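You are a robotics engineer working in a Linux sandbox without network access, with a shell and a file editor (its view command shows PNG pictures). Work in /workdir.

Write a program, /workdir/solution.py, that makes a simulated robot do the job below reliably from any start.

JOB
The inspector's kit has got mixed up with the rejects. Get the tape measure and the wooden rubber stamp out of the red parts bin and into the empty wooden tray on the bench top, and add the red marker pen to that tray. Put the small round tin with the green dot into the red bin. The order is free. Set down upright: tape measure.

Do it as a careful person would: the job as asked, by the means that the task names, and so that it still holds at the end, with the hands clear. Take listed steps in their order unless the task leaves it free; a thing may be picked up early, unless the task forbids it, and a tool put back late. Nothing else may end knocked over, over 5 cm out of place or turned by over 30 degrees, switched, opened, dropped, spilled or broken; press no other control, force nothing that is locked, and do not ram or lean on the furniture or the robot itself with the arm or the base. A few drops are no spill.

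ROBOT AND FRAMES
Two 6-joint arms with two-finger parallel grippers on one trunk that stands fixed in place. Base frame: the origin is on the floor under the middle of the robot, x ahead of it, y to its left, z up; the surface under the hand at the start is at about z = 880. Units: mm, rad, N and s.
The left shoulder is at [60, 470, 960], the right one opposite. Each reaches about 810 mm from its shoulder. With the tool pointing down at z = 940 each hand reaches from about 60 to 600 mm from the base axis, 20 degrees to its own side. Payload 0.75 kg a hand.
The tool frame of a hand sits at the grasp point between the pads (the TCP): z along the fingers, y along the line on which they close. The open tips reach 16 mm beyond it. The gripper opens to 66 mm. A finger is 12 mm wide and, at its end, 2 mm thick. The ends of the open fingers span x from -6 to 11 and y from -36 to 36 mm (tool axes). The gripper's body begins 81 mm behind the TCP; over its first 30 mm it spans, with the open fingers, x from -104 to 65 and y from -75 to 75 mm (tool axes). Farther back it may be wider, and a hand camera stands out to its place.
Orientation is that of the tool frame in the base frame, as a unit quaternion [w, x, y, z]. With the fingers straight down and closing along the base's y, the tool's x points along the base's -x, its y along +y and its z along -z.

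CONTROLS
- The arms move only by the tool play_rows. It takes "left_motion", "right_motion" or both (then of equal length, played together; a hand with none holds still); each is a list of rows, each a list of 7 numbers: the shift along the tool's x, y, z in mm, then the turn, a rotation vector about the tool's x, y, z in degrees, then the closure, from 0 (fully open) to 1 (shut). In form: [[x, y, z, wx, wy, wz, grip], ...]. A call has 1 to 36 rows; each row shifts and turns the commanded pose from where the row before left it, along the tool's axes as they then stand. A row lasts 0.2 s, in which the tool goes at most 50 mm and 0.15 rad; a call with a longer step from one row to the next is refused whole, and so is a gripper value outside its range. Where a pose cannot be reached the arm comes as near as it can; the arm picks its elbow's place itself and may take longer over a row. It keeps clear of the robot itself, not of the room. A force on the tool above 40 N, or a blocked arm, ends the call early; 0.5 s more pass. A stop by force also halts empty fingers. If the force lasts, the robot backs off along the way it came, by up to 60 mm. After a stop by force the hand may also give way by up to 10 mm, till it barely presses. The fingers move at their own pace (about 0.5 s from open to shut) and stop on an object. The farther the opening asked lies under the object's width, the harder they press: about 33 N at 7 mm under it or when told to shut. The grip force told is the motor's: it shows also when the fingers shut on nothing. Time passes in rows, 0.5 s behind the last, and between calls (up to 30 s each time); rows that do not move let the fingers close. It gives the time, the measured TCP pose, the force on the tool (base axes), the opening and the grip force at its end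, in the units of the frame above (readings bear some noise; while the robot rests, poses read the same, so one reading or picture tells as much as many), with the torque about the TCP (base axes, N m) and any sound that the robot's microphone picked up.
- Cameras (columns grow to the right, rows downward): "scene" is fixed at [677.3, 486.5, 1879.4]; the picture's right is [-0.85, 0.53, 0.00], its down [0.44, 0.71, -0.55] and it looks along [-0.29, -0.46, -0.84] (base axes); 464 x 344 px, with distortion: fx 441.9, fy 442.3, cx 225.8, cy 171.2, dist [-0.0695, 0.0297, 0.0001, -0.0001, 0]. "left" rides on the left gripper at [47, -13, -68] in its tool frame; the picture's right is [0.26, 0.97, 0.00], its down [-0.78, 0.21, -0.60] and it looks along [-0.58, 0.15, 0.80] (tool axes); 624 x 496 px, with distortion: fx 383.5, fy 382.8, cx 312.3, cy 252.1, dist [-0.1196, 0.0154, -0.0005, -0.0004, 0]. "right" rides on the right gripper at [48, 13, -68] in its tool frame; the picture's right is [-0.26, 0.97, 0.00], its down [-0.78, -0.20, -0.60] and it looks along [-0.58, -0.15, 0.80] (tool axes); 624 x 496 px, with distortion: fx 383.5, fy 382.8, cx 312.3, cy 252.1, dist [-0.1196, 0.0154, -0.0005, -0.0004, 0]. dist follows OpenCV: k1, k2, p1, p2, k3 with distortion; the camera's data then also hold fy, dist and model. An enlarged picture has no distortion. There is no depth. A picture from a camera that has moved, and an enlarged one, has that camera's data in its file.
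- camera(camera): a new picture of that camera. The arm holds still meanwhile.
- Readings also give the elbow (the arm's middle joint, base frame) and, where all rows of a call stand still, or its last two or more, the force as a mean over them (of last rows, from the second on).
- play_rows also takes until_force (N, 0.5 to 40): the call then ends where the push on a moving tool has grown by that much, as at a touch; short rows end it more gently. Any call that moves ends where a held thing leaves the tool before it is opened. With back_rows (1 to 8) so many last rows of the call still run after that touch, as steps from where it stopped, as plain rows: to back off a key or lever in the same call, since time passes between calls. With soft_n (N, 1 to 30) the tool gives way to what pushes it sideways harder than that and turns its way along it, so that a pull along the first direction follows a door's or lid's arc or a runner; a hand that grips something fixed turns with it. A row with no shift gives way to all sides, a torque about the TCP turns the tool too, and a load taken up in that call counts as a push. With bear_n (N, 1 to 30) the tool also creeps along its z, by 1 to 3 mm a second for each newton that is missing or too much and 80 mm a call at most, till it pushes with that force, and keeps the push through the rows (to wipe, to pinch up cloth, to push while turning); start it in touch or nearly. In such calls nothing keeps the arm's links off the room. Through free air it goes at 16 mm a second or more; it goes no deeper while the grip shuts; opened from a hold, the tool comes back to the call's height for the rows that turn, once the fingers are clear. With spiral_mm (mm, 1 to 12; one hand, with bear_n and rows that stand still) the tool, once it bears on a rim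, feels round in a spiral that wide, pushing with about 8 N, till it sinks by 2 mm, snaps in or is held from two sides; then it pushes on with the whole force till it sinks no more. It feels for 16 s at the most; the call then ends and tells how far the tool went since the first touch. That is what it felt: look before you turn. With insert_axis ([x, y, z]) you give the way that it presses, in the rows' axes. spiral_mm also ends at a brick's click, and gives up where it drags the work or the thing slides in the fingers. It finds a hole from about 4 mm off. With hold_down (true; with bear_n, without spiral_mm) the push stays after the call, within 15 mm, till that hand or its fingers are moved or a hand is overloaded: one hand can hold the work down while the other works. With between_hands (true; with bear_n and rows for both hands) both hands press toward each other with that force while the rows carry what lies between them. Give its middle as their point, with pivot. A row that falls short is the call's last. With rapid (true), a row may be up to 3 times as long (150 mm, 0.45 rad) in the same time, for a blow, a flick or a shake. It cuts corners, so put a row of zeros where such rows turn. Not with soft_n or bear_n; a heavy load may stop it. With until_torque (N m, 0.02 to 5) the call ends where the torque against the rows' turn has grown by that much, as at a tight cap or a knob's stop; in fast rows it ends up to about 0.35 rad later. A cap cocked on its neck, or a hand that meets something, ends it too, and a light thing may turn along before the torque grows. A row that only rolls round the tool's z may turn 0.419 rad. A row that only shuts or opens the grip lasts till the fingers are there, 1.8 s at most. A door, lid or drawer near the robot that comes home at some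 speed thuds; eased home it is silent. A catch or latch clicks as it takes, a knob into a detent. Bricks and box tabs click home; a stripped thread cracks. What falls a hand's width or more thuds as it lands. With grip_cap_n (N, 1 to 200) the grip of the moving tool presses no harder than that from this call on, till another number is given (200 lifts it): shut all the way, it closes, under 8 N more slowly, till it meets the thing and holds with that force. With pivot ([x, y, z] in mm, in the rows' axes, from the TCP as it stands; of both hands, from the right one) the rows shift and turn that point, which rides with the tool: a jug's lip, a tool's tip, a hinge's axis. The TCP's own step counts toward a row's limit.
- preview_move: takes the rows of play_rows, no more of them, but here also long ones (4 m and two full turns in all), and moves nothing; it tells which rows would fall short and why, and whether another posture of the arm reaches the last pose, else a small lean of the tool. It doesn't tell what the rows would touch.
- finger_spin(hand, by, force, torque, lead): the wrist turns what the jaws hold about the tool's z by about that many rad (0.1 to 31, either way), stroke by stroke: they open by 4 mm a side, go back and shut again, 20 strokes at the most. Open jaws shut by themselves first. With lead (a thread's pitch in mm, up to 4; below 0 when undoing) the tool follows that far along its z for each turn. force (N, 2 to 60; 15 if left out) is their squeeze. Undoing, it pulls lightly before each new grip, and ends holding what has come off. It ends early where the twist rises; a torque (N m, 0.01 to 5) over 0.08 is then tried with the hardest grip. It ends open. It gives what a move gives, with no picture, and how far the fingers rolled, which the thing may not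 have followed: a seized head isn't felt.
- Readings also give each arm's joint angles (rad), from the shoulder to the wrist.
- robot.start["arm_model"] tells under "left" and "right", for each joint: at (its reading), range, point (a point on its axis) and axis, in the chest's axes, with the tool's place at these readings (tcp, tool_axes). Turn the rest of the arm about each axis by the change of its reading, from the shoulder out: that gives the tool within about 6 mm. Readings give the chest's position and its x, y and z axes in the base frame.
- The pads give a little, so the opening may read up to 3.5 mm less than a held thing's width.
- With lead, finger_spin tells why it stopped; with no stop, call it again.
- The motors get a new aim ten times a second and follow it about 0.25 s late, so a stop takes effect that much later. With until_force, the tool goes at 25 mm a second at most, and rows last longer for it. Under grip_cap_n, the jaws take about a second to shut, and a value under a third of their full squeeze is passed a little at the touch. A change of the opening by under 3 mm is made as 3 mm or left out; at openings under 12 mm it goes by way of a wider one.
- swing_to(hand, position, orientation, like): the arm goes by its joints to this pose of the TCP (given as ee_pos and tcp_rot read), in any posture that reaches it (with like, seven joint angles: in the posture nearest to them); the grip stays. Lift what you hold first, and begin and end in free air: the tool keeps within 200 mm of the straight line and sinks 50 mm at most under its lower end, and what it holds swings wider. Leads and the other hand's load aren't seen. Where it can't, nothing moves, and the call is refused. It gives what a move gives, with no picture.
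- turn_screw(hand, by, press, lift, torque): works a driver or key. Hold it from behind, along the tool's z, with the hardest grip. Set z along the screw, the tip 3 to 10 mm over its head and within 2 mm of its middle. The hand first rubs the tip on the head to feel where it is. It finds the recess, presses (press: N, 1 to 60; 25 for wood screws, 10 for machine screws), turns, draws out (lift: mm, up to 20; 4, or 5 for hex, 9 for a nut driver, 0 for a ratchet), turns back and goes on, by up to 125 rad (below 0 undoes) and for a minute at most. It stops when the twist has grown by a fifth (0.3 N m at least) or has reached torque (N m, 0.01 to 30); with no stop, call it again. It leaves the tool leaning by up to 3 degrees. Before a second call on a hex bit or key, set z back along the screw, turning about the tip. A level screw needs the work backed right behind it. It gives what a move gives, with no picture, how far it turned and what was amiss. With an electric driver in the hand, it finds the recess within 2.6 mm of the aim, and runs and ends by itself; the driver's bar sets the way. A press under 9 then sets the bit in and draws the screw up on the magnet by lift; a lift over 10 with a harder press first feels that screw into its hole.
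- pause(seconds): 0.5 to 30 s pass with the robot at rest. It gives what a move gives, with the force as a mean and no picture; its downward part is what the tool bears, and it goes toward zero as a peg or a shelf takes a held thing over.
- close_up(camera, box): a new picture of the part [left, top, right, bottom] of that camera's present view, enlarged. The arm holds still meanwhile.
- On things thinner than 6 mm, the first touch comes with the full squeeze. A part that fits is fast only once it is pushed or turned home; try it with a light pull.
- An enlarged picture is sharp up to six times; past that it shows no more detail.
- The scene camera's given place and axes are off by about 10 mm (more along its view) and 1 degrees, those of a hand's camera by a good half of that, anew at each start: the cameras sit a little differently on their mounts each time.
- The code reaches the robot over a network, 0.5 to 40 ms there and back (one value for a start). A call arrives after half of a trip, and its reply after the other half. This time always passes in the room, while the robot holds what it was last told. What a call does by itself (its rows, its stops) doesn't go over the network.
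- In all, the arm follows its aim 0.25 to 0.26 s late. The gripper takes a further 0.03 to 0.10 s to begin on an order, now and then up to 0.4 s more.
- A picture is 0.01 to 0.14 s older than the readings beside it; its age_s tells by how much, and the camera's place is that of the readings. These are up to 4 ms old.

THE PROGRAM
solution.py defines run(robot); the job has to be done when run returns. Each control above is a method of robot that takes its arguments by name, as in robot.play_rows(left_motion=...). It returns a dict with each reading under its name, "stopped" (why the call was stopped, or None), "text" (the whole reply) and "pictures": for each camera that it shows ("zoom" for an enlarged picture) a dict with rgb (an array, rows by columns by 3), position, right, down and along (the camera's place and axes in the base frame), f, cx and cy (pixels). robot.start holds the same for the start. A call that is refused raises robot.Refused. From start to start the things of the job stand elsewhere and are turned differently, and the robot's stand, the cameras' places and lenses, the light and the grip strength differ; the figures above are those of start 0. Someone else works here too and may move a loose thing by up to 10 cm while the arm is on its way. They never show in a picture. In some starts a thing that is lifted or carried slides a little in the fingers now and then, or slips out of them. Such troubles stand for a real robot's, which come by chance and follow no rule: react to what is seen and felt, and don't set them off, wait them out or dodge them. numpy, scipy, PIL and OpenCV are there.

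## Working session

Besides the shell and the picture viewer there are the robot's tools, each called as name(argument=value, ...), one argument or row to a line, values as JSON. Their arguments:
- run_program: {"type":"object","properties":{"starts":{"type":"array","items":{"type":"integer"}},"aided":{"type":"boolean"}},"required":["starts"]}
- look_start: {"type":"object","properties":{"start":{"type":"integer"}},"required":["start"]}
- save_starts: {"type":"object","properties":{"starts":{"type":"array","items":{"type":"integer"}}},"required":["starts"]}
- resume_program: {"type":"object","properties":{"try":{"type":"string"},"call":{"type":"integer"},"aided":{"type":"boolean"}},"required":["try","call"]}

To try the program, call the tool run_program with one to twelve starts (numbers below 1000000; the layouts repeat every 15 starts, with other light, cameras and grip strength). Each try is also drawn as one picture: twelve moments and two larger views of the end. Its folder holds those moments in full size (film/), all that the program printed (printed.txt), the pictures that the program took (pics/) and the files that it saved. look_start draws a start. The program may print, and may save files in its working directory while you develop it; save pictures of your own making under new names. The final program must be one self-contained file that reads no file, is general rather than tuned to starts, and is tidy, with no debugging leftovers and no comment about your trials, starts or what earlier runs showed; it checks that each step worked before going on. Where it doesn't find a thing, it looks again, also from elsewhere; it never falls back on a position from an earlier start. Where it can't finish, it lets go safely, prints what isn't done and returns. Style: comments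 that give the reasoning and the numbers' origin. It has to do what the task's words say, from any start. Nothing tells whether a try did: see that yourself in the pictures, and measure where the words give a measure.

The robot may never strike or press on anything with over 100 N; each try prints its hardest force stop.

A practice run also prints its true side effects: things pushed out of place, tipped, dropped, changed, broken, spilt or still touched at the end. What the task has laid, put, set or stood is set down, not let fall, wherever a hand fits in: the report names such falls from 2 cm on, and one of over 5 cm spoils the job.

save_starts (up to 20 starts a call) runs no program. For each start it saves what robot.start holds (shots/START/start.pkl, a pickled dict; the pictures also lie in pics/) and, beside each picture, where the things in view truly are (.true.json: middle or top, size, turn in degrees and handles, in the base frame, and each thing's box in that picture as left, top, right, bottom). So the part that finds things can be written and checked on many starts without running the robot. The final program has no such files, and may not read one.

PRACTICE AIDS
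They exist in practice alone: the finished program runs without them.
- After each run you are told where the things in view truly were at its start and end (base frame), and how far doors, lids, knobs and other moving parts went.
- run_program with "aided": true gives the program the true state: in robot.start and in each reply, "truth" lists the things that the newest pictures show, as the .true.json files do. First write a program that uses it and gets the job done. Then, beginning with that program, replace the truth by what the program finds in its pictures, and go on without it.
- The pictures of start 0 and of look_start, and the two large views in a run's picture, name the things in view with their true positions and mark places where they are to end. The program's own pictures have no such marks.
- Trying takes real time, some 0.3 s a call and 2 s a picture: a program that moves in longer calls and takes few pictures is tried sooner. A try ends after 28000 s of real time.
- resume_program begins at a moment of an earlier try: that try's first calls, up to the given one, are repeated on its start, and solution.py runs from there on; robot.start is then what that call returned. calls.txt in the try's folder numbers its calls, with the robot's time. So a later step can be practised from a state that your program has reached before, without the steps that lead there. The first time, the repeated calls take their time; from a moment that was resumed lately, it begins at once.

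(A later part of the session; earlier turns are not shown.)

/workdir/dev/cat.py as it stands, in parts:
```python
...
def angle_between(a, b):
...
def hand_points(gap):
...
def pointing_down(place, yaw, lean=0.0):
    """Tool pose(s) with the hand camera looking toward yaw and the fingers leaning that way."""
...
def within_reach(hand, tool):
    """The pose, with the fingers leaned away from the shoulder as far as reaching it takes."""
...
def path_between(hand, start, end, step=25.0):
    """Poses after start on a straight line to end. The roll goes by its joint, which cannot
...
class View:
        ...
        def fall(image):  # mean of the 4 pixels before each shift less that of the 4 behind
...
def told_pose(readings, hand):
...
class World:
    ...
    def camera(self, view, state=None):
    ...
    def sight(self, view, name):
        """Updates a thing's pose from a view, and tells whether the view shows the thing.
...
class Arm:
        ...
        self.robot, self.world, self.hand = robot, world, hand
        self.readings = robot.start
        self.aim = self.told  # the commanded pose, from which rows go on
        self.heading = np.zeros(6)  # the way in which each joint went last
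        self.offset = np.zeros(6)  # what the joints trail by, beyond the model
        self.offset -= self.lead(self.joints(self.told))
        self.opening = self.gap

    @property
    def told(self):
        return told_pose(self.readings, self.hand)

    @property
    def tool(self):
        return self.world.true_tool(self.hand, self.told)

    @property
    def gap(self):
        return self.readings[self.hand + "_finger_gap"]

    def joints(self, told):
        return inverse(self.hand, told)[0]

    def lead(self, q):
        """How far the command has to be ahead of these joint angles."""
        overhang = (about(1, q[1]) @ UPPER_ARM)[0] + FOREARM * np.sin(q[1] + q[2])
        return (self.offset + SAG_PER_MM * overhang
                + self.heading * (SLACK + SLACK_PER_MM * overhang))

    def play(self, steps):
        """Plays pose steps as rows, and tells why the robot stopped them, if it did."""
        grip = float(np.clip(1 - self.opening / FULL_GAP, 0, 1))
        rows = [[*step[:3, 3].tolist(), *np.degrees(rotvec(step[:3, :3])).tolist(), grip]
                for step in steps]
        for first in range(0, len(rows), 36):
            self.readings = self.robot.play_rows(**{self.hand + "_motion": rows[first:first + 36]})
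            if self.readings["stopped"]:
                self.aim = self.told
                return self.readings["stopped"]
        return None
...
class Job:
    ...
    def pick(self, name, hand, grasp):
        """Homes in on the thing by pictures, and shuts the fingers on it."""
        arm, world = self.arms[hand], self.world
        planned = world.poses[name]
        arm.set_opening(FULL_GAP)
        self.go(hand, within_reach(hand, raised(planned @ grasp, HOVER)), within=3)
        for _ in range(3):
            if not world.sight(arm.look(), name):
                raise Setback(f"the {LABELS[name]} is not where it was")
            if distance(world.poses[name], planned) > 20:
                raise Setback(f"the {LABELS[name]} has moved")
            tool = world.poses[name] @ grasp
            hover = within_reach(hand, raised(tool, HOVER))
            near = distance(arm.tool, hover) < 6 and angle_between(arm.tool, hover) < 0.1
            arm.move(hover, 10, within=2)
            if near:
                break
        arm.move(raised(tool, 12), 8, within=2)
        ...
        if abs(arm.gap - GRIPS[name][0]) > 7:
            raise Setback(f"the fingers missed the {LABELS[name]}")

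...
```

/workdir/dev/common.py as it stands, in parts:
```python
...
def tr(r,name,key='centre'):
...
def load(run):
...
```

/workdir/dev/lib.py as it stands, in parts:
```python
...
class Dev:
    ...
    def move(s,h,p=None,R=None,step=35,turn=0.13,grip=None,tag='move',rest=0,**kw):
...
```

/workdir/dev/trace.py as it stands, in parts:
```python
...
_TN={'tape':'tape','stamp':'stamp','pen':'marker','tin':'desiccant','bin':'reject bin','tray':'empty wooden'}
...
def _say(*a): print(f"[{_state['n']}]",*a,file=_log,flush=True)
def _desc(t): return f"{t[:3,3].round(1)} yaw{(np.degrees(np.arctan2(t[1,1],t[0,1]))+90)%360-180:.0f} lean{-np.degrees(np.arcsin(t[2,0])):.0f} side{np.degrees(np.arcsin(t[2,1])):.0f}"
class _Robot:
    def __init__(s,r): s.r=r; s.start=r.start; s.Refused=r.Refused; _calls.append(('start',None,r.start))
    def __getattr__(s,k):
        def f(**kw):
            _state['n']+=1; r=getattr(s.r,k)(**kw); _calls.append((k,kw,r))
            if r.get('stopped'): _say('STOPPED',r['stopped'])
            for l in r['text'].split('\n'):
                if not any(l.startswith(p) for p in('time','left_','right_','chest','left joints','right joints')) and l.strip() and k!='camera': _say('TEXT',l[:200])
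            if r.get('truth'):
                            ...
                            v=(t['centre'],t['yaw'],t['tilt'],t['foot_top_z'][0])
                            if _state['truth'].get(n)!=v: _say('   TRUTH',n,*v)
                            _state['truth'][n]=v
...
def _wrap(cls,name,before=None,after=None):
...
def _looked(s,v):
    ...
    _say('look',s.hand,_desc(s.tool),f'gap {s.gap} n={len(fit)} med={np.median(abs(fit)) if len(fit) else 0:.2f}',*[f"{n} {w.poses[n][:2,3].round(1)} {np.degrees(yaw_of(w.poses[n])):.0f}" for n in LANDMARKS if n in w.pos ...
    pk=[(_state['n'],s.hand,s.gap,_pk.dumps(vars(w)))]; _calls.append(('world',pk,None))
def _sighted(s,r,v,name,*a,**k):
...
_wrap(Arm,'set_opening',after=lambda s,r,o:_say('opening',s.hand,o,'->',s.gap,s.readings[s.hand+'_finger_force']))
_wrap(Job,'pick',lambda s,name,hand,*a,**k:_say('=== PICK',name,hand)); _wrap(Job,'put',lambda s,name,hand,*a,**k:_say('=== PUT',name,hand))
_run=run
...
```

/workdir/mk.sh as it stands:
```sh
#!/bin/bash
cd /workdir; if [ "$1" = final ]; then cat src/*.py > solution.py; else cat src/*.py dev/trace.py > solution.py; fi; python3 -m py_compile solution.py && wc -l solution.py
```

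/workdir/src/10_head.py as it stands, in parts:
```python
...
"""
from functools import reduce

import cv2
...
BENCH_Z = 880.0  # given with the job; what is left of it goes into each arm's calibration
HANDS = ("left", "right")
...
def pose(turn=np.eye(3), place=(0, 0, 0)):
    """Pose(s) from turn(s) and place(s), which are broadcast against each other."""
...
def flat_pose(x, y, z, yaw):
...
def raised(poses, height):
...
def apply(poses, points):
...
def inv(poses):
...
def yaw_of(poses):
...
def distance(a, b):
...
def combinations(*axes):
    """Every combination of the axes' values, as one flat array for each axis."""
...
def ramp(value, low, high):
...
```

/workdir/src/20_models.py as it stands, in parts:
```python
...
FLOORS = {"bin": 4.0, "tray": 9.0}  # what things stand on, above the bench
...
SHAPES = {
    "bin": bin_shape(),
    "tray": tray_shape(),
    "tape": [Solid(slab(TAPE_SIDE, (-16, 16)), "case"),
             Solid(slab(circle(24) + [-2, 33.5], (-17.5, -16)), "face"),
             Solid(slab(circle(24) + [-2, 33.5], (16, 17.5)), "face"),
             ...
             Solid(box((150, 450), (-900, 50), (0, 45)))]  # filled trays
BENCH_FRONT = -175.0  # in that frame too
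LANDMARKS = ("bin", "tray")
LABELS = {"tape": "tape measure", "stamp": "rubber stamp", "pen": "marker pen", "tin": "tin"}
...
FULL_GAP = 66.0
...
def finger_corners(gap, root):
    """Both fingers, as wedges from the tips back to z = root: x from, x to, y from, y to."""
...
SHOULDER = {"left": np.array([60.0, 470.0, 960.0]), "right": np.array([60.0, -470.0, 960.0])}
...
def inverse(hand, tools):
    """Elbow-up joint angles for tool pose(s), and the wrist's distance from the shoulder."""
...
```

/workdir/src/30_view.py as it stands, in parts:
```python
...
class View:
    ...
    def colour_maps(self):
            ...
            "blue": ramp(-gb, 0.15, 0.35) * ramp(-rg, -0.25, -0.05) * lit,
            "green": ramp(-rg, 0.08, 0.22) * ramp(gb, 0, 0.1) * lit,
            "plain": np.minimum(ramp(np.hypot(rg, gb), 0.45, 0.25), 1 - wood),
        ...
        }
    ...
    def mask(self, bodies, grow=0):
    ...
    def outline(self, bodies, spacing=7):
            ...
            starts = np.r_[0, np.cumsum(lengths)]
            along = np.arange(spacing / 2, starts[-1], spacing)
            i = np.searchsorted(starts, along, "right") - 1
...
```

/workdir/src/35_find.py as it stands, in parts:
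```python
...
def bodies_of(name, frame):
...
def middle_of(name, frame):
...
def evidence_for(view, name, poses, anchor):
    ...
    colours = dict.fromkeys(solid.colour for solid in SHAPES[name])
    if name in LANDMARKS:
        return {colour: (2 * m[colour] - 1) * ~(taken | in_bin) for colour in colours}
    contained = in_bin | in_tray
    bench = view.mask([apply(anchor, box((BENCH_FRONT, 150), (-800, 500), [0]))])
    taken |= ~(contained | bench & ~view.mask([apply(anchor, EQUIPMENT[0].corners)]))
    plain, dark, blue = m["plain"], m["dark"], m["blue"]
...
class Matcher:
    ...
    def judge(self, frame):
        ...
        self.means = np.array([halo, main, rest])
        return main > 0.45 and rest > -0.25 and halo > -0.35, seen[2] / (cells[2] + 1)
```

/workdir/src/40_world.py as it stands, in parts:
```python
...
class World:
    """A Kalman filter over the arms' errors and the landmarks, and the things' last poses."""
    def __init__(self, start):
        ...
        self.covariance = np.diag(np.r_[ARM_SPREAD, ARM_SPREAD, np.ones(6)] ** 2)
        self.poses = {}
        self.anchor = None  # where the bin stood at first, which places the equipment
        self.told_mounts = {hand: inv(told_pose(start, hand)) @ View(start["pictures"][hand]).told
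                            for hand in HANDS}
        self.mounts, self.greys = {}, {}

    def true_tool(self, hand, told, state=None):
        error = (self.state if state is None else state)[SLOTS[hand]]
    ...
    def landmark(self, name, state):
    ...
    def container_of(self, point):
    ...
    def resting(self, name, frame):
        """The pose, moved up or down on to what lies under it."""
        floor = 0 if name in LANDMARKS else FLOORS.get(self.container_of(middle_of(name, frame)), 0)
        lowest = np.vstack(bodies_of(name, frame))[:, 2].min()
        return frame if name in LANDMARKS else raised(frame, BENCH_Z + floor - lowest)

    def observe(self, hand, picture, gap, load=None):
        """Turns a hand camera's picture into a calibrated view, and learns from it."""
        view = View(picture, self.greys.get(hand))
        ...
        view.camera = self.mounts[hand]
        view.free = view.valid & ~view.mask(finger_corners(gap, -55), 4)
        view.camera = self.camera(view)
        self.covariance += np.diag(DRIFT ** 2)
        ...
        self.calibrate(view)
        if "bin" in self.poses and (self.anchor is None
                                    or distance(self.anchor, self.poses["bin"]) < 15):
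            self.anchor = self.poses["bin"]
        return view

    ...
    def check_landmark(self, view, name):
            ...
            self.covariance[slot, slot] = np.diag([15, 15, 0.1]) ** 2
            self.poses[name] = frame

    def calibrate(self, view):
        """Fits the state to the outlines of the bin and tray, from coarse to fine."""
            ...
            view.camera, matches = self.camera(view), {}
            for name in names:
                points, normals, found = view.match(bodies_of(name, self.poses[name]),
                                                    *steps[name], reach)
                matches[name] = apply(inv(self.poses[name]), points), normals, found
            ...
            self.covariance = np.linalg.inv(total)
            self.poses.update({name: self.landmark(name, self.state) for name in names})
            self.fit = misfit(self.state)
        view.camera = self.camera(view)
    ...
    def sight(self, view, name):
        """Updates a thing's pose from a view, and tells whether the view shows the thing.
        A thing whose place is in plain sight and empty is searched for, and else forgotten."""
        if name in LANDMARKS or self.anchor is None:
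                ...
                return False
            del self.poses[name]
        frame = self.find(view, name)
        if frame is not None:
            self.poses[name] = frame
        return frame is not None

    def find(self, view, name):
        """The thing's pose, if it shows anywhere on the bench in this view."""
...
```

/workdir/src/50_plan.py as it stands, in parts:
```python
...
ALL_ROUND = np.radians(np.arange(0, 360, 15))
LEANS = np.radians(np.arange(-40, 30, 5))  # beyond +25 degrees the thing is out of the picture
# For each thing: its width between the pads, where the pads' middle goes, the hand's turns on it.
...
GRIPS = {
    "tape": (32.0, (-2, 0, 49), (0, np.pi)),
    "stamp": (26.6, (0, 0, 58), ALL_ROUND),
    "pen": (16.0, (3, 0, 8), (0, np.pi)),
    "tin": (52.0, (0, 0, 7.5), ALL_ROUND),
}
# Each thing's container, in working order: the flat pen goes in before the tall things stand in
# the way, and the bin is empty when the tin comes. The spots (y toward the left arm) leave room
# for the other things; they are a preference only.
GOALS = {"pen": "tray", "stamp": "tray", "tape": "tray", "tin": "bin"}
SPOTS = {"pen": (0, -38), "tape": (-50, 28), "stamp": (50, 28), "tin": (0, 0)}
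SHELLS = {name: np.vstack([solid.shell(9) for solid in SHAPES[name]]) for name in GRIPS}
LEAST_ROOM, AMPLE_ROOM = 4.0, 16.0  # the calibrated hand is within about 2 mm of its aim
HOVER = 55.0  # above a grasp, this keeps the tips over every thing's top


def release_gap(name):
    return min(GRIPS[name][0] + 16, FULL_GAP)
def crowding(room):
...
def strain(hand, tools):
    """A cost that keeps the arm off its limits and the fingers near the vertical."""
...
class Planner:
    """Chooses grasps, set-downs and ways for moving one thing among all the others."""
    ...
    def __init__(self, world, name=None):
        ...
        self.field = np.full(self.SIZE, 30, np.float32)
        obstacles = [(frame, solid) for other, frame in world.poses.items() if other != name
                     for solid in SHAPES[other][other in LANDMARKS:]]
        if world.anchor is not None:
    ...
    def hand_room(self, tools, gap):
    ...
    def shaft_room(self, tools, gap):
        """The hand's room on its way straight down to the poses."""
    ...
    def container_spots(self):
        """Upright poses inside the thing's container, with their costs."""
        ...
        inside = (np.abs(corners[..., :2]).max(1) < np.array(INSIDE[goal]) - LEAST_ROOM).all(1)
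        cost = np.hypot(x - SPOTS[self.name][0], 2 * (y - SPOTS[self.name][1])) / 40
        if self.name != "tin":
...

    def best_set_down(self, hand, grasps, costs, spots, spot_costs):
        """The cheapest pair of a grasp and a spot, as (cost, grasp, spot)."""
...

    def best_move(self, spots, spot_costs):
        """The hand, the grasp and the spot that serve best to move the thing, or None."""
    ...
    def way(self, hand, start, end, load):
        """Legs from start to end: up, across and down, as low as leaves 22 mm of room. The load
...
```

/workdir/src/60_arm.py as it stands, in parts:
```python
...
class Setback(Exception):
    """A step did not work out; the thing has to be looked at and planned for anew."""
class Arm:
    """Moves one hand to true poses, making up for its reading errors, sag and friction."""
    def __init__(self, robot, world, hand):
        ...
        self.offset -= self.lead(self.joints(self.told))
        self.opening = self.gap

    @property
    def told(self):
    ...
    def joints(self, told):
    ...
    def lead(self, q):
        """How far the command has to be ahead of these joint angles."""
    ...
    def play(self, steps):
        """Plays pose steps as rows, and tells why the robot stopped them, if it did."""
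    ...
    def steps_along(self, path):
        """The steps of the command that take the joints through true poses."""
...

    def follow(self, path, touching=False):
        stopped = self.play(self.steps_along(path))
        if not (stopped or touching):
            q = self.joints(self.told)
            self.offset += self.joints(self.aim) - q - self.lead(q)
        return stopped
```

View /workdir/viz/a.png

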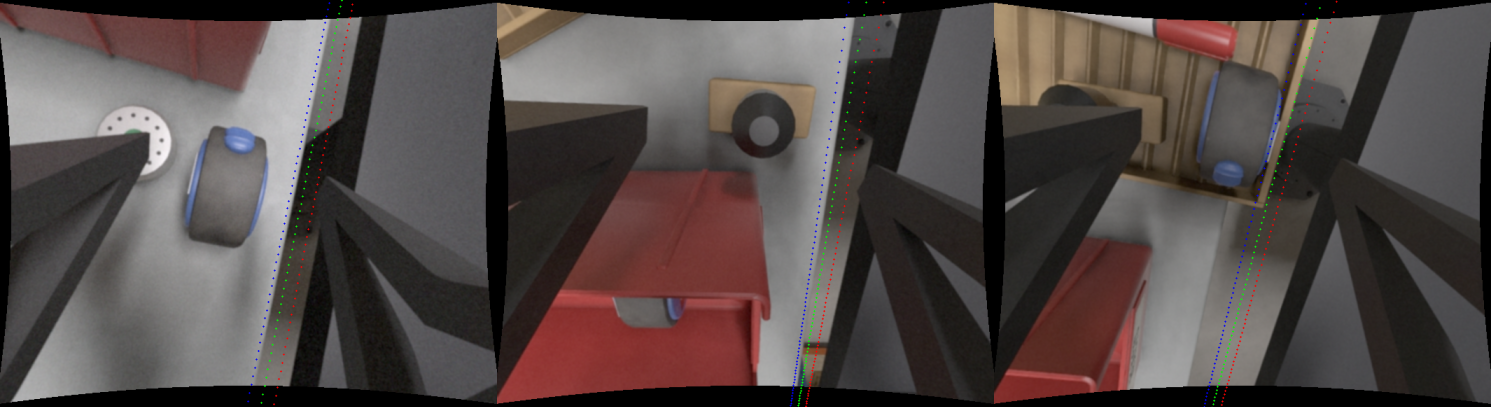

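```bash
cd /workdir; python3 - <<'E'
import re
def sub(path,old,new,count=1):
    s=open(path).read(); assert old in s,(path,old); open(path,'w').write(s.replace(old,new,count))
sub('src/10_head.py','from functools import reduce\n','from collections import Counter, namedtuple\nfrom copy import copy\nfrom functools import reduce\nfrom itertools import permutations\n')
sub('src/20_models.py','BENCH_FRONT = -175.0','BENCH_FRONT = -170.0')
sub('src/30_view.py','along = np.arange(spacing / 2, starts[-1], spacing)','along = np.arange(spacing / 2, starts[-1], max(spacing, starts[-1] / 2000))')
sub('src/35_find.py','return main > 0.45 and rest > -0.25','return main > 0.15 and rest > -0.25')
sub('src/30_view.py','ramp(-rg, 0.08, 0.22) * ramp(gb, 0, 0.1) * lit','ramp(-rg, 0.05, 0.15) * ramp(gb, -0.02, 0.05) * lit')
W='src/40_world.py'
sub(W,'''        self.poses = {}
        self.anchor = None  # where the bin stood at first, which places the equipment
''','''        self.poses = {}
        self.lost = {}  # the last poses of things that were then not seen there
        self.bin_to_anchor = np.eye(4)
''')
sub(W,'''    def true_tool(self''','''    @property
    def anchor(self):
        """Where the bin stood at first, which places the bench's edge and the equipment."""
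        return self.poses["bin"] @ self.bin_to_anchor if "bin" in self.poses else None

    def supposing(self, name, frame):
        """The world as it would be with a thing moved."""
        world = copy(self)
        world.poses = {**self.poses, name: frame}
        return world

    def lose(self, name):
        if name in self.poses:
            self.lost[name] = self.poses.pop(name)

    def settle(self, name, frame):
        """Sets a pose. What lies in a container goes along with it."""
        for other in LABELS:
            if other in self.poses and self.container_of(self.poses[other][:3, 3]) == name:
                self.poses[other] = frame @ inv(self.poses[name]) @ self.poses[other]
        self.poses[name] = frame
        self.lost.pop(name, None)

    def true_tool(self''')
sub(W,'''        floor = 0 if name in LANDMARKS else FLOORS.get(self.container_of(middle_of(name, frame)), 0)
        lowest = np.vstack(bodies_of(name, frame))[:, 2].min()
        return frame if name in LANDMARKS else raised(frame, BENCH_Z + floor - lowest)
''','''        if name in LANDMARKS:
            return frame
        floor = BENCH_Z + FLOORS.get(self.container_of(middle_of(name, frame)), 0)
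        return raised(frame, floor - np.vstack(bodies_of(name, frame))[:, 2].min())
''')
sub(W,'''    def observe(self, hand, picture, gap, load=None):
        """Turns a hand camera's picture into a calibrated view, and learns from it."""''','''    def observe(self, hand, picture, gap, load):
        """Turns a hand camera's picture into a calibrated view, and learns from it. The load is
        the bodies that the hand holds, in the tool frame."""''')
sub(W,'''        view.free = view.valid & ~view.mask(finger_corners(gap, -55), 4)
''','''        view.free = view.valid & ~view.mask(finger_corners(gap, -55), 4) & ~view.mask(load, 30)
''')
sub(W,'''        if "bin" in self.poses and (self.anchor is None
                                    or distance(self.anchor, self.poses["bin"]) < 15):
            self.anchor = self.poses["bin"]
''','')
sub(W,'''            self.poses[name] = frame

    def calibrate''','''            if name == "bin" and known is not None:
                self.bin_to_anchor = inv(frame) @ self.anchor
            self.settle(name, frame)

    def calibrate''')
sub(W,'''            self.poses.update({name: self.landmark(name, self.state) for name in names})
''','''            for name in names:
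                self.settle(name, self.landmark(name, self.state))
''')
sub(W,'''        A thing whose place is in plain sight and empty is searched for, and else forgotten."""''','''        A thing whose place is in plain sight and empty counts as lost until it is found."""''')
sub(W,'''            del self.poses[name]
        frame = self.find(view, name)
        if frame is not None:
            self.poses[name] = frame
''','''            self.lose(name)
        frame = self.find(view, name)
        if frame is not None:
            self.settle(name, frame)
''')
P='src/50_plan.py'
sub(P,'''LEANS = np.radians(np.arange(-40, 30, 5))''','''LEANS = np.radians(np.arange(-45, 30, 5))''')
sub(P,'''# Each thing's container, in working order: the flat pen goes in before the tall things stand in
# the way, and the bin is empty when the tin comes. The spots (y toward the left arm) leave room
# for the other things; they are a preference only.
GOALS = {"pen": "tray", "stamp": "tray", "tape": "tray", "tin": "bin"}
''','''GOALS = {"pen": "tray", "stamp": "tray", "tape": "tray", "tin": "bin"}
# The flat pen goes in before the tall things stand in the way, and the bin is empty when the tin
# comes. Within a stage the order is planned.
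STAGES = (("pen",), ("tape", "stamp"), ("tin",))
# Preferred spots in the containers (y toward the left arm), which leave room for the others.
''')
sub(P,'''HOVER = 55.0  # above a grasp, this keeps the tips over every thing's top
''','''HOVER = 55.0  # above a grasp, this keeps the tips over every thing's top
RELAY_COST = 12.0  # a second grasp is worth as much as having 14 mm less room
Move = namedtuple("Move", "cost name hand grasp spot")
''')
sub(P,'''for other, frame in world.poses.items() if other != name
                     for solid in SHAPES[other][other in LANDMARKS:]]''','''for other, frame in {**world.lost, **world.poses}.items()
                     if other != name for solid in SHAPES[other][other in LANDMARKS:]]''')
s=open(P).read()
a=s.index('        cost = np.hypot(x - SPOTS'); b=s.index('    def best_set_down')
s=s[:a]+'''        spots, yaw = container @ local[inside], yaw[inside]
        cost = np.linalg.norm((local[inside, :2, 3] - SPOTS[self.name]) * [1, 2], axis=1) / 40
        cost += np.sin(yaw) ** 2 * {"pen": 10, "tape": 3, "stamp": 1, "tin": 0}[self.name]
        if self.name == "tape":  # lengthwise on a single rib of the tray it would lean
            cost[np.abs(np.cos(yaw)) < 0.3] = np.inf
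        # The tray may overhang the bench, and must not be pressed down out there.
        cost[(inv(self.world.anchor) @ spots)[:, 0, 3] < BENCH_FRONT + 15] = np.inf
        return spots, cost

    def bench_spots(self):
        """Poses on the open bench, with costs that keep them near both arms and off the edge."""
        x, y, yaw = combinations(np.arange(BENCH_FRONT + 35, 100, 15), np.arange(-400, 200, 15),
                                 ALL_ROUND)
        local = flat_pose(x, y, 0, yaw)
        margin = apply(local, np.vstack(bodies_of(self.name, np.eye(4))))[..., 0].min(1) - BENCH_FRONT
        spots = self.world.anchor @ local
        far = np.max([np.linalg.norm(spots[:, :3, 3] - s, axis=1) for s in SHOULDER.values()], 0)
        free = (margin > 15) & (far < 660)
        free[free] = [self.world.container_of(spot[:3, 3]) is None for spot in spots[free]]
        cost = np.maximum(far - 560, 0) / 20 + (np.maximum(45 - margin, 0) / 12) ** 2
        if self.name in ("tape", "pen"):  # either hand can lean only along their length
            cost += 4 * np.cos(yaw_of(spots)) ** 2
        return spots[free], cost[free]

'''+s[b:]
a=s.index('    def best_move'); b=s.index('    def way')
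s=s[:a]+'''    def best_move(self, frame, spots, spot_costs):
        """The hand, the grasp and the spot that serve best to move the thing from a pose."""
        moves = [Move(np.inf, self.name, None, None, None)]
        grasps = self.grasps()
        tools = frame @ grasps
        for hand in HANDS:
            costs = strain(hand, tools)
            fit = costs < np.inf
            if fit.any():
                costs[fit] += crowding(self.shaft_room(tools[fit], FULL_GAP))
                by_lean = costs.reshape(-1, len(LEANS))  # the best few turns for each lean will do
                by_lean[by_lean > np.sort(by_lean, 0)[:1 if self.name == "tin" else 3][-1]] = np.inf
                cost, grasp, spot = self.best_set_down(hand, grasps, costs, spots, spot_costs)
                moves.append(Move(cost, self.name, hand, grasp, spot))
        return min(moves, key=lambda move: move.cost)

    def best_route(self):
        """The cost and the moves that take the thing home: directly, or by way of the bench,
        where the other hand takes it over."""
        frame, homes = self.world.poses[self.name], self.container_spots()
        direct = self.best_move(frame, *homes)
        if direct.cost > RELAY_COST:
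            first = self.best_move(frame, *self.bench_spots())
            if first.cost + RELAY_COST < direct.cost:
                second = self.best_move(first.spot, *homes)
                cost = first.cost + RELAY_COST + second.cost
                if cost < direct.cost:
                    return cost, [first, second]
        return direct.cost, [direct] if direct.cost < np.inf else []

'''+s[b:]+'''

def next_move(world, names):
    """The first move of the cheapest order for these things; None if none can be moved."""
    best = (np.inf, [None])
    for order in permutations(names):
        supposed, total, moves = world, 0.0, []
        for name in order:
            cost, route = Planner(supposed, name).best_route()
            total, moves = total + min(cost, 1000), moves + route
            if route:
                supposed = supposed.supposing(name, route[-1].spot)
        if moves and total < best[0]:
            best = total, moves
    return best[1][0]
'''
open(P,'w').write(s)
E
cat > dev/t8.py <<'E'
from common import *
import json
np.set_printoptions(suppress=True,linewidth=200,precision=1)
TN={'tape':'tape','stamp':'stamp','pen':'marker','tin':'desiccant','bin':'reject bin','tray':'empty wooden'}
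def layout(s):
    T={}
    for f in glob.glob(f'/workdir/shots/{s}/pics/*.true.json'):
        j=json.load(open(f)); j=j if isinstance(j,list) else j.get('things',j)
        for n,k in TN.items():
            t=tr({'truth':j},k)
            if t: T[n]=(*t['centre'][:2],t['yaw'])
    T['bin']=(T['tape'][0]+40,T['tape'][1],-90); T['stamp']=(T['tape'][0]+85,T['tape'][1],-90)
    T.setdefault('tray',(420,-130,-90))
    w=World(pickle.load(open(f'/workdir/shots/{s}/start.pkl','rb')))
    for n in ('bin','tray'): w.poses[n]=flat_pose(*T[n][:2],880,np.radians(T[n][2]+90))
    for n in LABELS: w.poses[n]=w.resting(n,flat_pose(*T[n][:2],880,np.radians(T[n][2])))
    return w
if __name__=='__main__':
  for s in map(int,sys.argv[1:]):
    w=layout(s); t0=time.time(); out=[]
    for stage in STAGES:
        for k in range(5):
            todo=[n for n in stage if w.container_of(w.poses[n][:3,3])!=GOALS[n]]
            if not todo: break
            m=next_move(w,todo)
            if m is None: out.append(f'NO PLAN {todo}'); break
            n,h=m.name,m.hand; p=Planner(w,n); a,b=w.poses[n]@m.grasp,m.spot@m.grasp
            via='' if w.container_of(m.spot[:3,3]) else f' BENCH{m.spot[:2,3].round()}{np.degrees(yaw_of(m.spot)):.0f}'
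            out.append(f"{n} {h[0]}{via} c{m.cost:.0f} lean{-np.degrees(np.arcsin(a[2,0])):.0f} room{p.shaft_room(a[None],66)[0]:.0f}/{p.hand_room(b[None],release_gap(n))[0]:.0f} r{inverse(h,a)[1]:.0f}/{inverse(h,b)[1]:.0f}")
            w.poses[n]=m.spot
    print(s,' | '.join(out[1:]),f'{time.time()-t0:.0f}s',flush=True)
E
mv src/70_job.py /tmp/70_job.old; (python3 dev/t8.py 0 1 2 3 4 5 6 7 > /tmp/a.txt & sleep 2; python3 dev/t8.py 8 9 10 11 12 13 14 > /tmp/b.txt; wait); cat /tmp/a.txt /tmp/b.txt
```

```text
0 stamp l c8 lean-25 room10/15 r536/592 | tape r c10 lean-20 room8/12 r590/540 | tin l c4 lean10 room30/9 r304/544 2s
1 tape l c5 lean-15 room10/25 r502/592 | stamp l c5 lean-25 room10/15 r532/586 | tin l c4 lean10 room30/9 r400/547 1s
2 tape l c2 lean-10 room15/15 r479/580 | stamp l c7 lean-25 room10/15 r499/593 | tin l c4 lean10 room30/9 r289/510 1s
3 stamp l c6 lean-20 room14/20 r548/591 | tape r c8 lean-20 room8/17 r590/509 | tin l c4 lean10 room30/9 r297/544 2s
4 stamp l c5 lean-20 room14/19 r548/590 | tape r c10 lean-20 room8/20 r590/514 | tin l c4 lean10 room30/9 r319/544 2s
5 tape l c2 lean-10 room15/19 r514/591 | stamp l c5 lean-25 room10/14 r532/587 | tin l c4 lean10 room30/9 r322/547 1s
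6 stamp l c4 lean-20 room14/17 r548/575 | tape r c9 lean-20 room8/25 r590/558 | tin l c4 lean10 room30/9 r335/544 1s
7 tape l c1 lean-10 room15/20 r499/567 | stamp l c2 lean-20 room14/18 r480/577 | tin l c4 lean10 room20/9 r367/479 1s
8 tape l c5 lean-15 room10/15 r466/586 | stamp l c6 lean-25 room10/15 r499/590 | tin l c13 lean25 room8/6 r396/459 2s
9 tape l c5 lean-15 room10/15 r466/586 | stamp l c6 lean-25 room10/15 r499/590 | tin l c4 lean10 room30/9 r305/510 1s
10 stamp l c6 lean-20 room14/20 r548/591 | tape r c8 lean-20 room8/17 r590/509 | tin l c5 lean20 room19/11 r376/528 1s
11 tape r c7 lean-20 room8/25 r590/460 | stamp l c12 lean-30 room5/14 r524/585 | tin l c4 lean10 room18/9 r424/544 1s
12 stamp l c4 lean-20 room14/15 r548/581 | tape r c9 lean-20 room8/20 r590/505 | tin l c4 lean10 room21/9 r390/544 1s
13 tape l c2 lean-10 room15/20 r479/584 | stamp l c4 lean-20 room14/20 r513/593 | tin l c13 lean25 room8/6 r398/459 2s
14 tape r c7 lean-20 room8/25 r590/492 | stamp l BENCH[315. -75.]-105 c4 lean-20 room14/15 r548/583 | stamp r c0 lean0 room29/30 r510/518 | tin l c4 lean10 room30/9 r302/544 3s
```

```bash
cd /workdir; python3 - <<'E'
s=open('src/60_arm.py').read()
s=s.replace('''        self.opening = self.gap
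''','''        self.opening = self.gap
        self.carrying = None  # the move whose thing is between the fingers
''')
a=s.index('    def follow(')
s=s[:a]+'''    def follow(self, path, touching=False):
        """Goes through true poses. With the arm stretched, friction alone reads as up to 36 N
        and may trip the robot's stop at 40 N, so there a stopped move is taken up again."""
        for _ in range(2 if touching else 6):
            stopped = self.play(self.steps_along(path))
            self.check_load()
            q, reach = inverse(self.hand, self.told)
            if not stopped or reach < 560:
                break
            path = path[np.linalg.norm(self.joints(np.array(path)) - self.joints(self.tool),
                                       axis=1).argmin():]
        if not touching:  # in touch, a lag tells nothing about the joints
            if stopped:
                raise Setback(stopped)
            self.offset += self.joints(self.aim) - q - self.lead(q)

    def check_load(self):
        move = self.carrying
        if move and self.gap < GRIPS[move.name][0] / 3:
            self.carrying = None
            self.world.lost[move.name] = self.world.resting(move.name, self.tool @ inv(move.grasp))
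            raise Setback(f"the {LABELS[move.name]} slipped out of the fingers")

    def set_opening(self, opening):
        self.opening, tool = opening, self.tool
        if self.play([np.eye(4)] * 2):  # a stop halts the fingers and lets the arm sag
            self.follow([tool, tool], touching=True)

    def move(self, goal, step=25.0, within=None, tries=4):
        """A straight move; with within, it is corrected until the hand is that near the goal."""
        goal = within_reach(self.hand, goal)
        self.follow(path_between(self.hand, self.tool, goal, step))
        for _ in range(tries if within else 0):
            if distance(self.tool, goal) < within and angle_between(self.tool, goal) < 0.02:
                break
            self.follow([goal])

    def travel(self, goal, planner, within=None):
        """Goes to the goal over whatever stands between."""
        load = hand_points(self.gap)
        if self.carrying:
            load = np.vstack([load, apply(inv(self.carrying.grasp), SHELLS[self.carrying.name])])
        top, across, end = planner.way(self.hand, self.tool, within_reach(self.hand, goal), load)
        if distance(self.tool, top) > 5:
            self.move(top, 15, within=6)
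        self.follow(across)
        self.move(end, 15, within)

    def touch_down(self, goal, deepest=21):
        """Lowers the load by feel. The force reading is too rough for that, but the arm is soft
        (about 1.5 N a mm): the load stands when the hand stays behind its command."""
        self.follow(path_between(self.hand, self.tool, raised(goal, 3), 5), touching=True)
        for depth in range(0, deepest, 3):
            before = self.tool[2, 3]
            self.follow([raised(goal, -depth)], touching=True)
            if self.tool[2, 3] > max(before - 1, goal[2, 3] - depth + 2.5):
                break

    def look(self):
        picture = self.robot.camera(camera=self.hand)["pictures"][self.hand]
        load = bodies_of(self.carrying.name, inv(self.carrying.grasp)) if self.carrying else []
        return self.world.observe(self.hand, picture, self.gap, load)


'''
open('src/60_arm.py','w').write(s)
s=open('src/50_plan.py').read()
open('src/50_plan.py','w').write(s.rstrip('\n')+'\n\n\n')
E
cat > src/70_job.py <<'E'
# --------------------------------------------------------------------------------------- job

def outlook(x, y, z, degrees, lean=0.0):
    return pointing_down((x, y, z), np.radians(degrees), np.radians(lean))


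def outlook_over(frame):
    """The hand and its pose that bring a place into the open upper part of the picture."""
    x, y = frame[:2, 3]
    hand = "left" if y > 0 else "right"
    return hand, outlook(np.clip(x - 80, 260, 420), np.clip(y + 20 * np.sign(y), -480, 480), 1135, 0)


# Each hand waits before its own shoulder and looks across the bench, above all but the frame.
PARKED = {"left": outlook(320, 430, 1150, -75), "right": outlook(320, -450, 1150, 75)}
TRIES = 6  # grasps for one thing


class Job:
    def __init__(self, robot):
        self.world = World(robot.start)
        self.arms = {hand: Arm(robot, self.world, hand) for hand in HANDS}
        self.tries = Counter()

    def park(self, hand):
        if distance(self.arms[hand].tool, PARKED[hand]) > 60:
            self.arms[hand].travel(PARKED[hand], Planner(self.world))

    def go(self, hand, goal, within=None):
        """Takes a hand somewhere, once the other one is out of its way."""
        self.park("right" if hand == "left" else "left")
        self.arms[hand].travel(goal, Planner(self.world), within)

    def look_from(self, hand, tool):
        """Updates all things from a view there, and returns the names of those that it shows."""
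        self.go(hand, tool)
        view = self.arms[hand].look()
        return {name for name in (*LANDMARKS, *GOALS) if self.world.sight(view, name)}

    def outlooks(self, names):
        """Places to look from: over where the things were last, across the bench, down into the
        containers, and then over the rest of the bench."""
        yield from [outlook_over(self.world.lost[name]) for name in names if name in self.world.lost]
        yield from PARKED.items()
        for name in LANDMARKS:
            if name in self.world.poses:
                yield outlook_over(self.world.poses[name])
        for x, y, degrees in ((330, 300, 0), (400, 300, 90), (400, 150, -90), (400, 100, 90)):
            yield "left", outlook(x, y, 1140, degrees, -10)
            yield "right", outlook(x, -y, 1140, -degrees, -10)

    def survey(self, names, least=0):
        """Looks from one place after another until these things are known; tells if they are."""
        for count, (hand, tool) in enumerate(self.outlooks(names)):
            if count >= least and all(name in self.world.poses for name in names):
                break
            self.look_from(hand, tool)
        return all(name in self.world.poses for name in names)

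    def is_home(self, name):
        frame = self.world.poses.get(name)
        return frame is not None and self.world.container_of(middle_of(name, frame)) == GOALS[name]

    def pick(self, move):
        """Homes in on the thing by pictures, and shuts the fingers on it."""
        name, arm, world = move.name, self.arms[move.hand], self.world
        planned = world.poses[name] @ move.grasp
        self.go(move.hand, raised(planned, HOVER), within=3)
        for _ in range(3):
            if not world.sight(arm.look(), name):
                world.lose(name)
                raise Setback(f"the {LABELS[name]} is not where it was")
            tool = world.poses[name] @ move.grasp
            if (distance(tool, planned) > 20 or angle_between(tool, planned) > 0.35
                    or Planner(world, name).shaft_room(tool[None], FULL_GAP)[0] < LEAST_ROOM):
                raise Setback(f"the {LABELS[name]} lies otherwise than planned for")
            hover = within_reach(move.hand, raised(tool, HOVER))
            if distance(arm.tool, hover) < 5 and angle_between(arm.tool, hover) < 0.08:
                break
            arm.move(hover, 10, within=3)
        arm.move(raised(tool, 14), 8, within=2, tries=3)
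        arm.move(tool, 4, within=2, tries=2)
        if world.sight(arm.look(), name) and distance(arm.tool, world.poses[name] @ move.grasp) > 7:
            raise Setback(f"the {LABELS[name]} is not between the fingers")
        arm.set_opening(0)
        world.lose(name)
        if abs(arm.gap - GRIPS[name][0]) > 6:
            raise Setback(f"the fingers missed the {LABELS[name]}")
        del world.lost[name]
        arm.carrying = move

    def spot_for(self, move):
        """The best spot for a thing in the hand: in its container if it is bound for that and
        there is room, else on the bench, else where it came from."""
        planner = Planner(self.world, move.name)
        choices = [planner.container_spots(), planner.bench_spots()]
        for spots in choices[self.world.container_of(move.spot[:3, 3]) is None:]:
            cost, _, spot = planner.best_set_down(move.hand, move.grasp[None], np.zeros(1), *spots)
            if cost < np.inf:
                return spot
        return None

    def put(self, move, origin):
        """Carries the thing to its spot, checks the spot by a picture, and sets the thing down."""
        name, arm, world = move.name, self.arms[move.hand], self.world
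        arm.move(raised(arm.tool, 25), 8)
        arm.look()
        spot = move.spot
        for _ in range(3):
            base = world.container_of(spot[:3, 3]) or "bin"
            before = world.poses[base]
            self.go(move.hand, raised(spot @ move.grasp, 32), within=3)
            arm.look()
            if distance(world.poses[base], before) < 8:
                spot = world.poses[base] @ inv(before) @ spot
                break
            self.look_from(move.hand, raised(arm.tool, 120))  # the container has been moved
            spot = self.spot_for(move)
            spot = origin if spot is None else spot
        arm.move(raised(spot @ move.grasp, 26), 8, within=2.5, tries=3)
        self.release(arm, spot @ move.grasp)
        view = arm.look()
        for name in list(world.poses):
            world.sight(view, name)

    def release(self, arm, tool, deepest=21):
        """Sets the load down at a tool pose, and draws the fingers up clear of it."""
        move = arm.carrying
        arm.touch_down(tool, deepest)
        self.world.settle(move.name, self.world.resting(move.name, arm.tool @ inv(move.grasp)))
        arm.look()
        arm.carrying = None
        arm.set_opening(release_gap(move.name))
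        arm.move(raised(arm.tool, HOVER + 10), 8)
        arm.set_opening(FULL_GAP)

    def recover(self):
        """Frees both hands after a setback. A load is set down, never let fall."""
        for arm in self.arms.values():
            move = arm.carrying
            if move:
                spot = self.spot_for(move)
                try:
                    if spot is not None:
                        self.go(move.hand, raised(spot @ move.grasp, 26), within=3)
                except Setback as setback:
                    print(setback)
            if arm.carrying:
                below = self.world.resting(move.name, arm.tool @ inv(move.grasp))
                self.release(arm, below @ move.grasp)
            elif arm.opening < FULL_GAP:
                arm.set_opening(FULL_GAP)

    def next_move(self):
        """What to do next, with all things located that can be; None if nothing is left."""
        missing = [name for name in GOALS if name not in self.world.poses and self.tries[name] < TRIES]
        if missing and not self.survey(missing):
            self.tries.update({name: 3 for name in missing if name not in self.world.poses})
        for stage in STAGES:
            move = next_move(self.world, [name for name in stage if name in self.world.poses
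                                          and not self.is_home(name) and self.tries[name] < TRIES])
            if move:
                return move
        return None

    def inspect(self):
        """Looks into both containers once more."""
        for name in LANDMARKS:
            self.look_from(*outlook_over(self.world.poses[name]))

    def work(self):
        self.survey([*LANDMARKS, *GOALS], least=4)
        inspected = False
        for _ in range(4 * TRIES + 6):
            if not all(name in self.world.poses for name in LANDMARKS):
                return
            try:
                self.recover()
                move = self.next_move()
                if move:
                    self.tries[move.name] += 1
                    inspected, origin = False, self.world.poses[move.name]
                    self.pick(move)
                    self.put(move, origin)
                elif inspected:
                    return
                else:
                    self.inspect()
                    inspected = True
            except Setback as setback:
                print(setback)


def run(robot):
    job = Job(robot)
    job.work()
    job.recover()
    for hand in HANDS:
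        job.park(hand)
    for name, goal in GOALS.items():
        if not job.is_home(name):
            print(f"Not done: the {LABELS[name]} was not seen in the {goal}.")
E
python3 - <<'E'
s=open('/workdir/dev/trace.py').read()
s=s.replace("""_wrap(Job,'pick',lambda s,name,hand,*a,**k:_say('=== PICK',name,hand)); _wrap(Job,'put',lambda s,name,hand,*a,**k:_say('=== PUT',name,hand))""",
"""_wrap(Job,'pick',lambda s,m:_say('=== PICK',m.name,m.hand,f'cost {m.cost:.0f} spot',m.spot[:3,3])); _wrap(Job,'put',lambda s,m,*a:_say('=== PUT',m.name,m.hand))
_wrap(Arm,'touch_down',after=lambda s,r,g,*a:_say('touch',s.hand,'err',(s.tool[:3,3]-g[:3,3]).round(1),f"{np.degrees(angle_between(s.tool,g)):.1f}deg"))
_wrap(Job,'recover'); _wrap(Job,'inspect',lambda s:_say('=== INSPECT'))""")
s=s.replace("""'left joints','right joints'))""","""'left joints','right joints','stops so far','stopped in'))""")
s=s.replace("_say('STOPPED',r['stopped'])","_say('STOPPED',r['stopped'][:110])")
s=s.replace("""_state['truth'].get(n)!=v: _say('   TRUTH',n,*v)""","""_state['truth'].get(n)!=v: _say('   TRUTH',n,*v,*_inhand(t,r))""")
s=s.replace("class _Robot:","""def _inhand(t,r):
    for h,a in _state.get('arms',{}).items():
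        if a.carrying and _TN[a.carrying.name] in t['name'] and h+'_ee_pos' in r:
            T=a.world.true_tool(h,told_pose(r,h))@inv(a.carrying.grasp); m=middle_of(a.carrying.name,T)
            return ['| held-model',(np.array(t['centre'])-m).round(),f"tilt {np.degrees(np.arccos(min(T[2,2],1))):.0f} gap {r[h+'_finger_gap']}"]
    return []
_wrapped_job=Job.__init__
def _jinit(s,r): _wrapped_job(s,r); _state['arms']=s.arms
Job.__init__=_jinit
class _Robot:""")
s=s.replace("pk=[(_state['n'],s.hand,s.gap,_pk.dumps(vars(w)))]","pk=[(_state['n'],s.hand,s.gap,_pk.dumps({**vars(w),'carrying':s.carrying and tuple(s.carrying),'truth':dict(_state['truth'])}))]")
open('/workdir/dev/trace.py','w').write(s)
E
./mk.sh
```

```text
1510 solution.py
```

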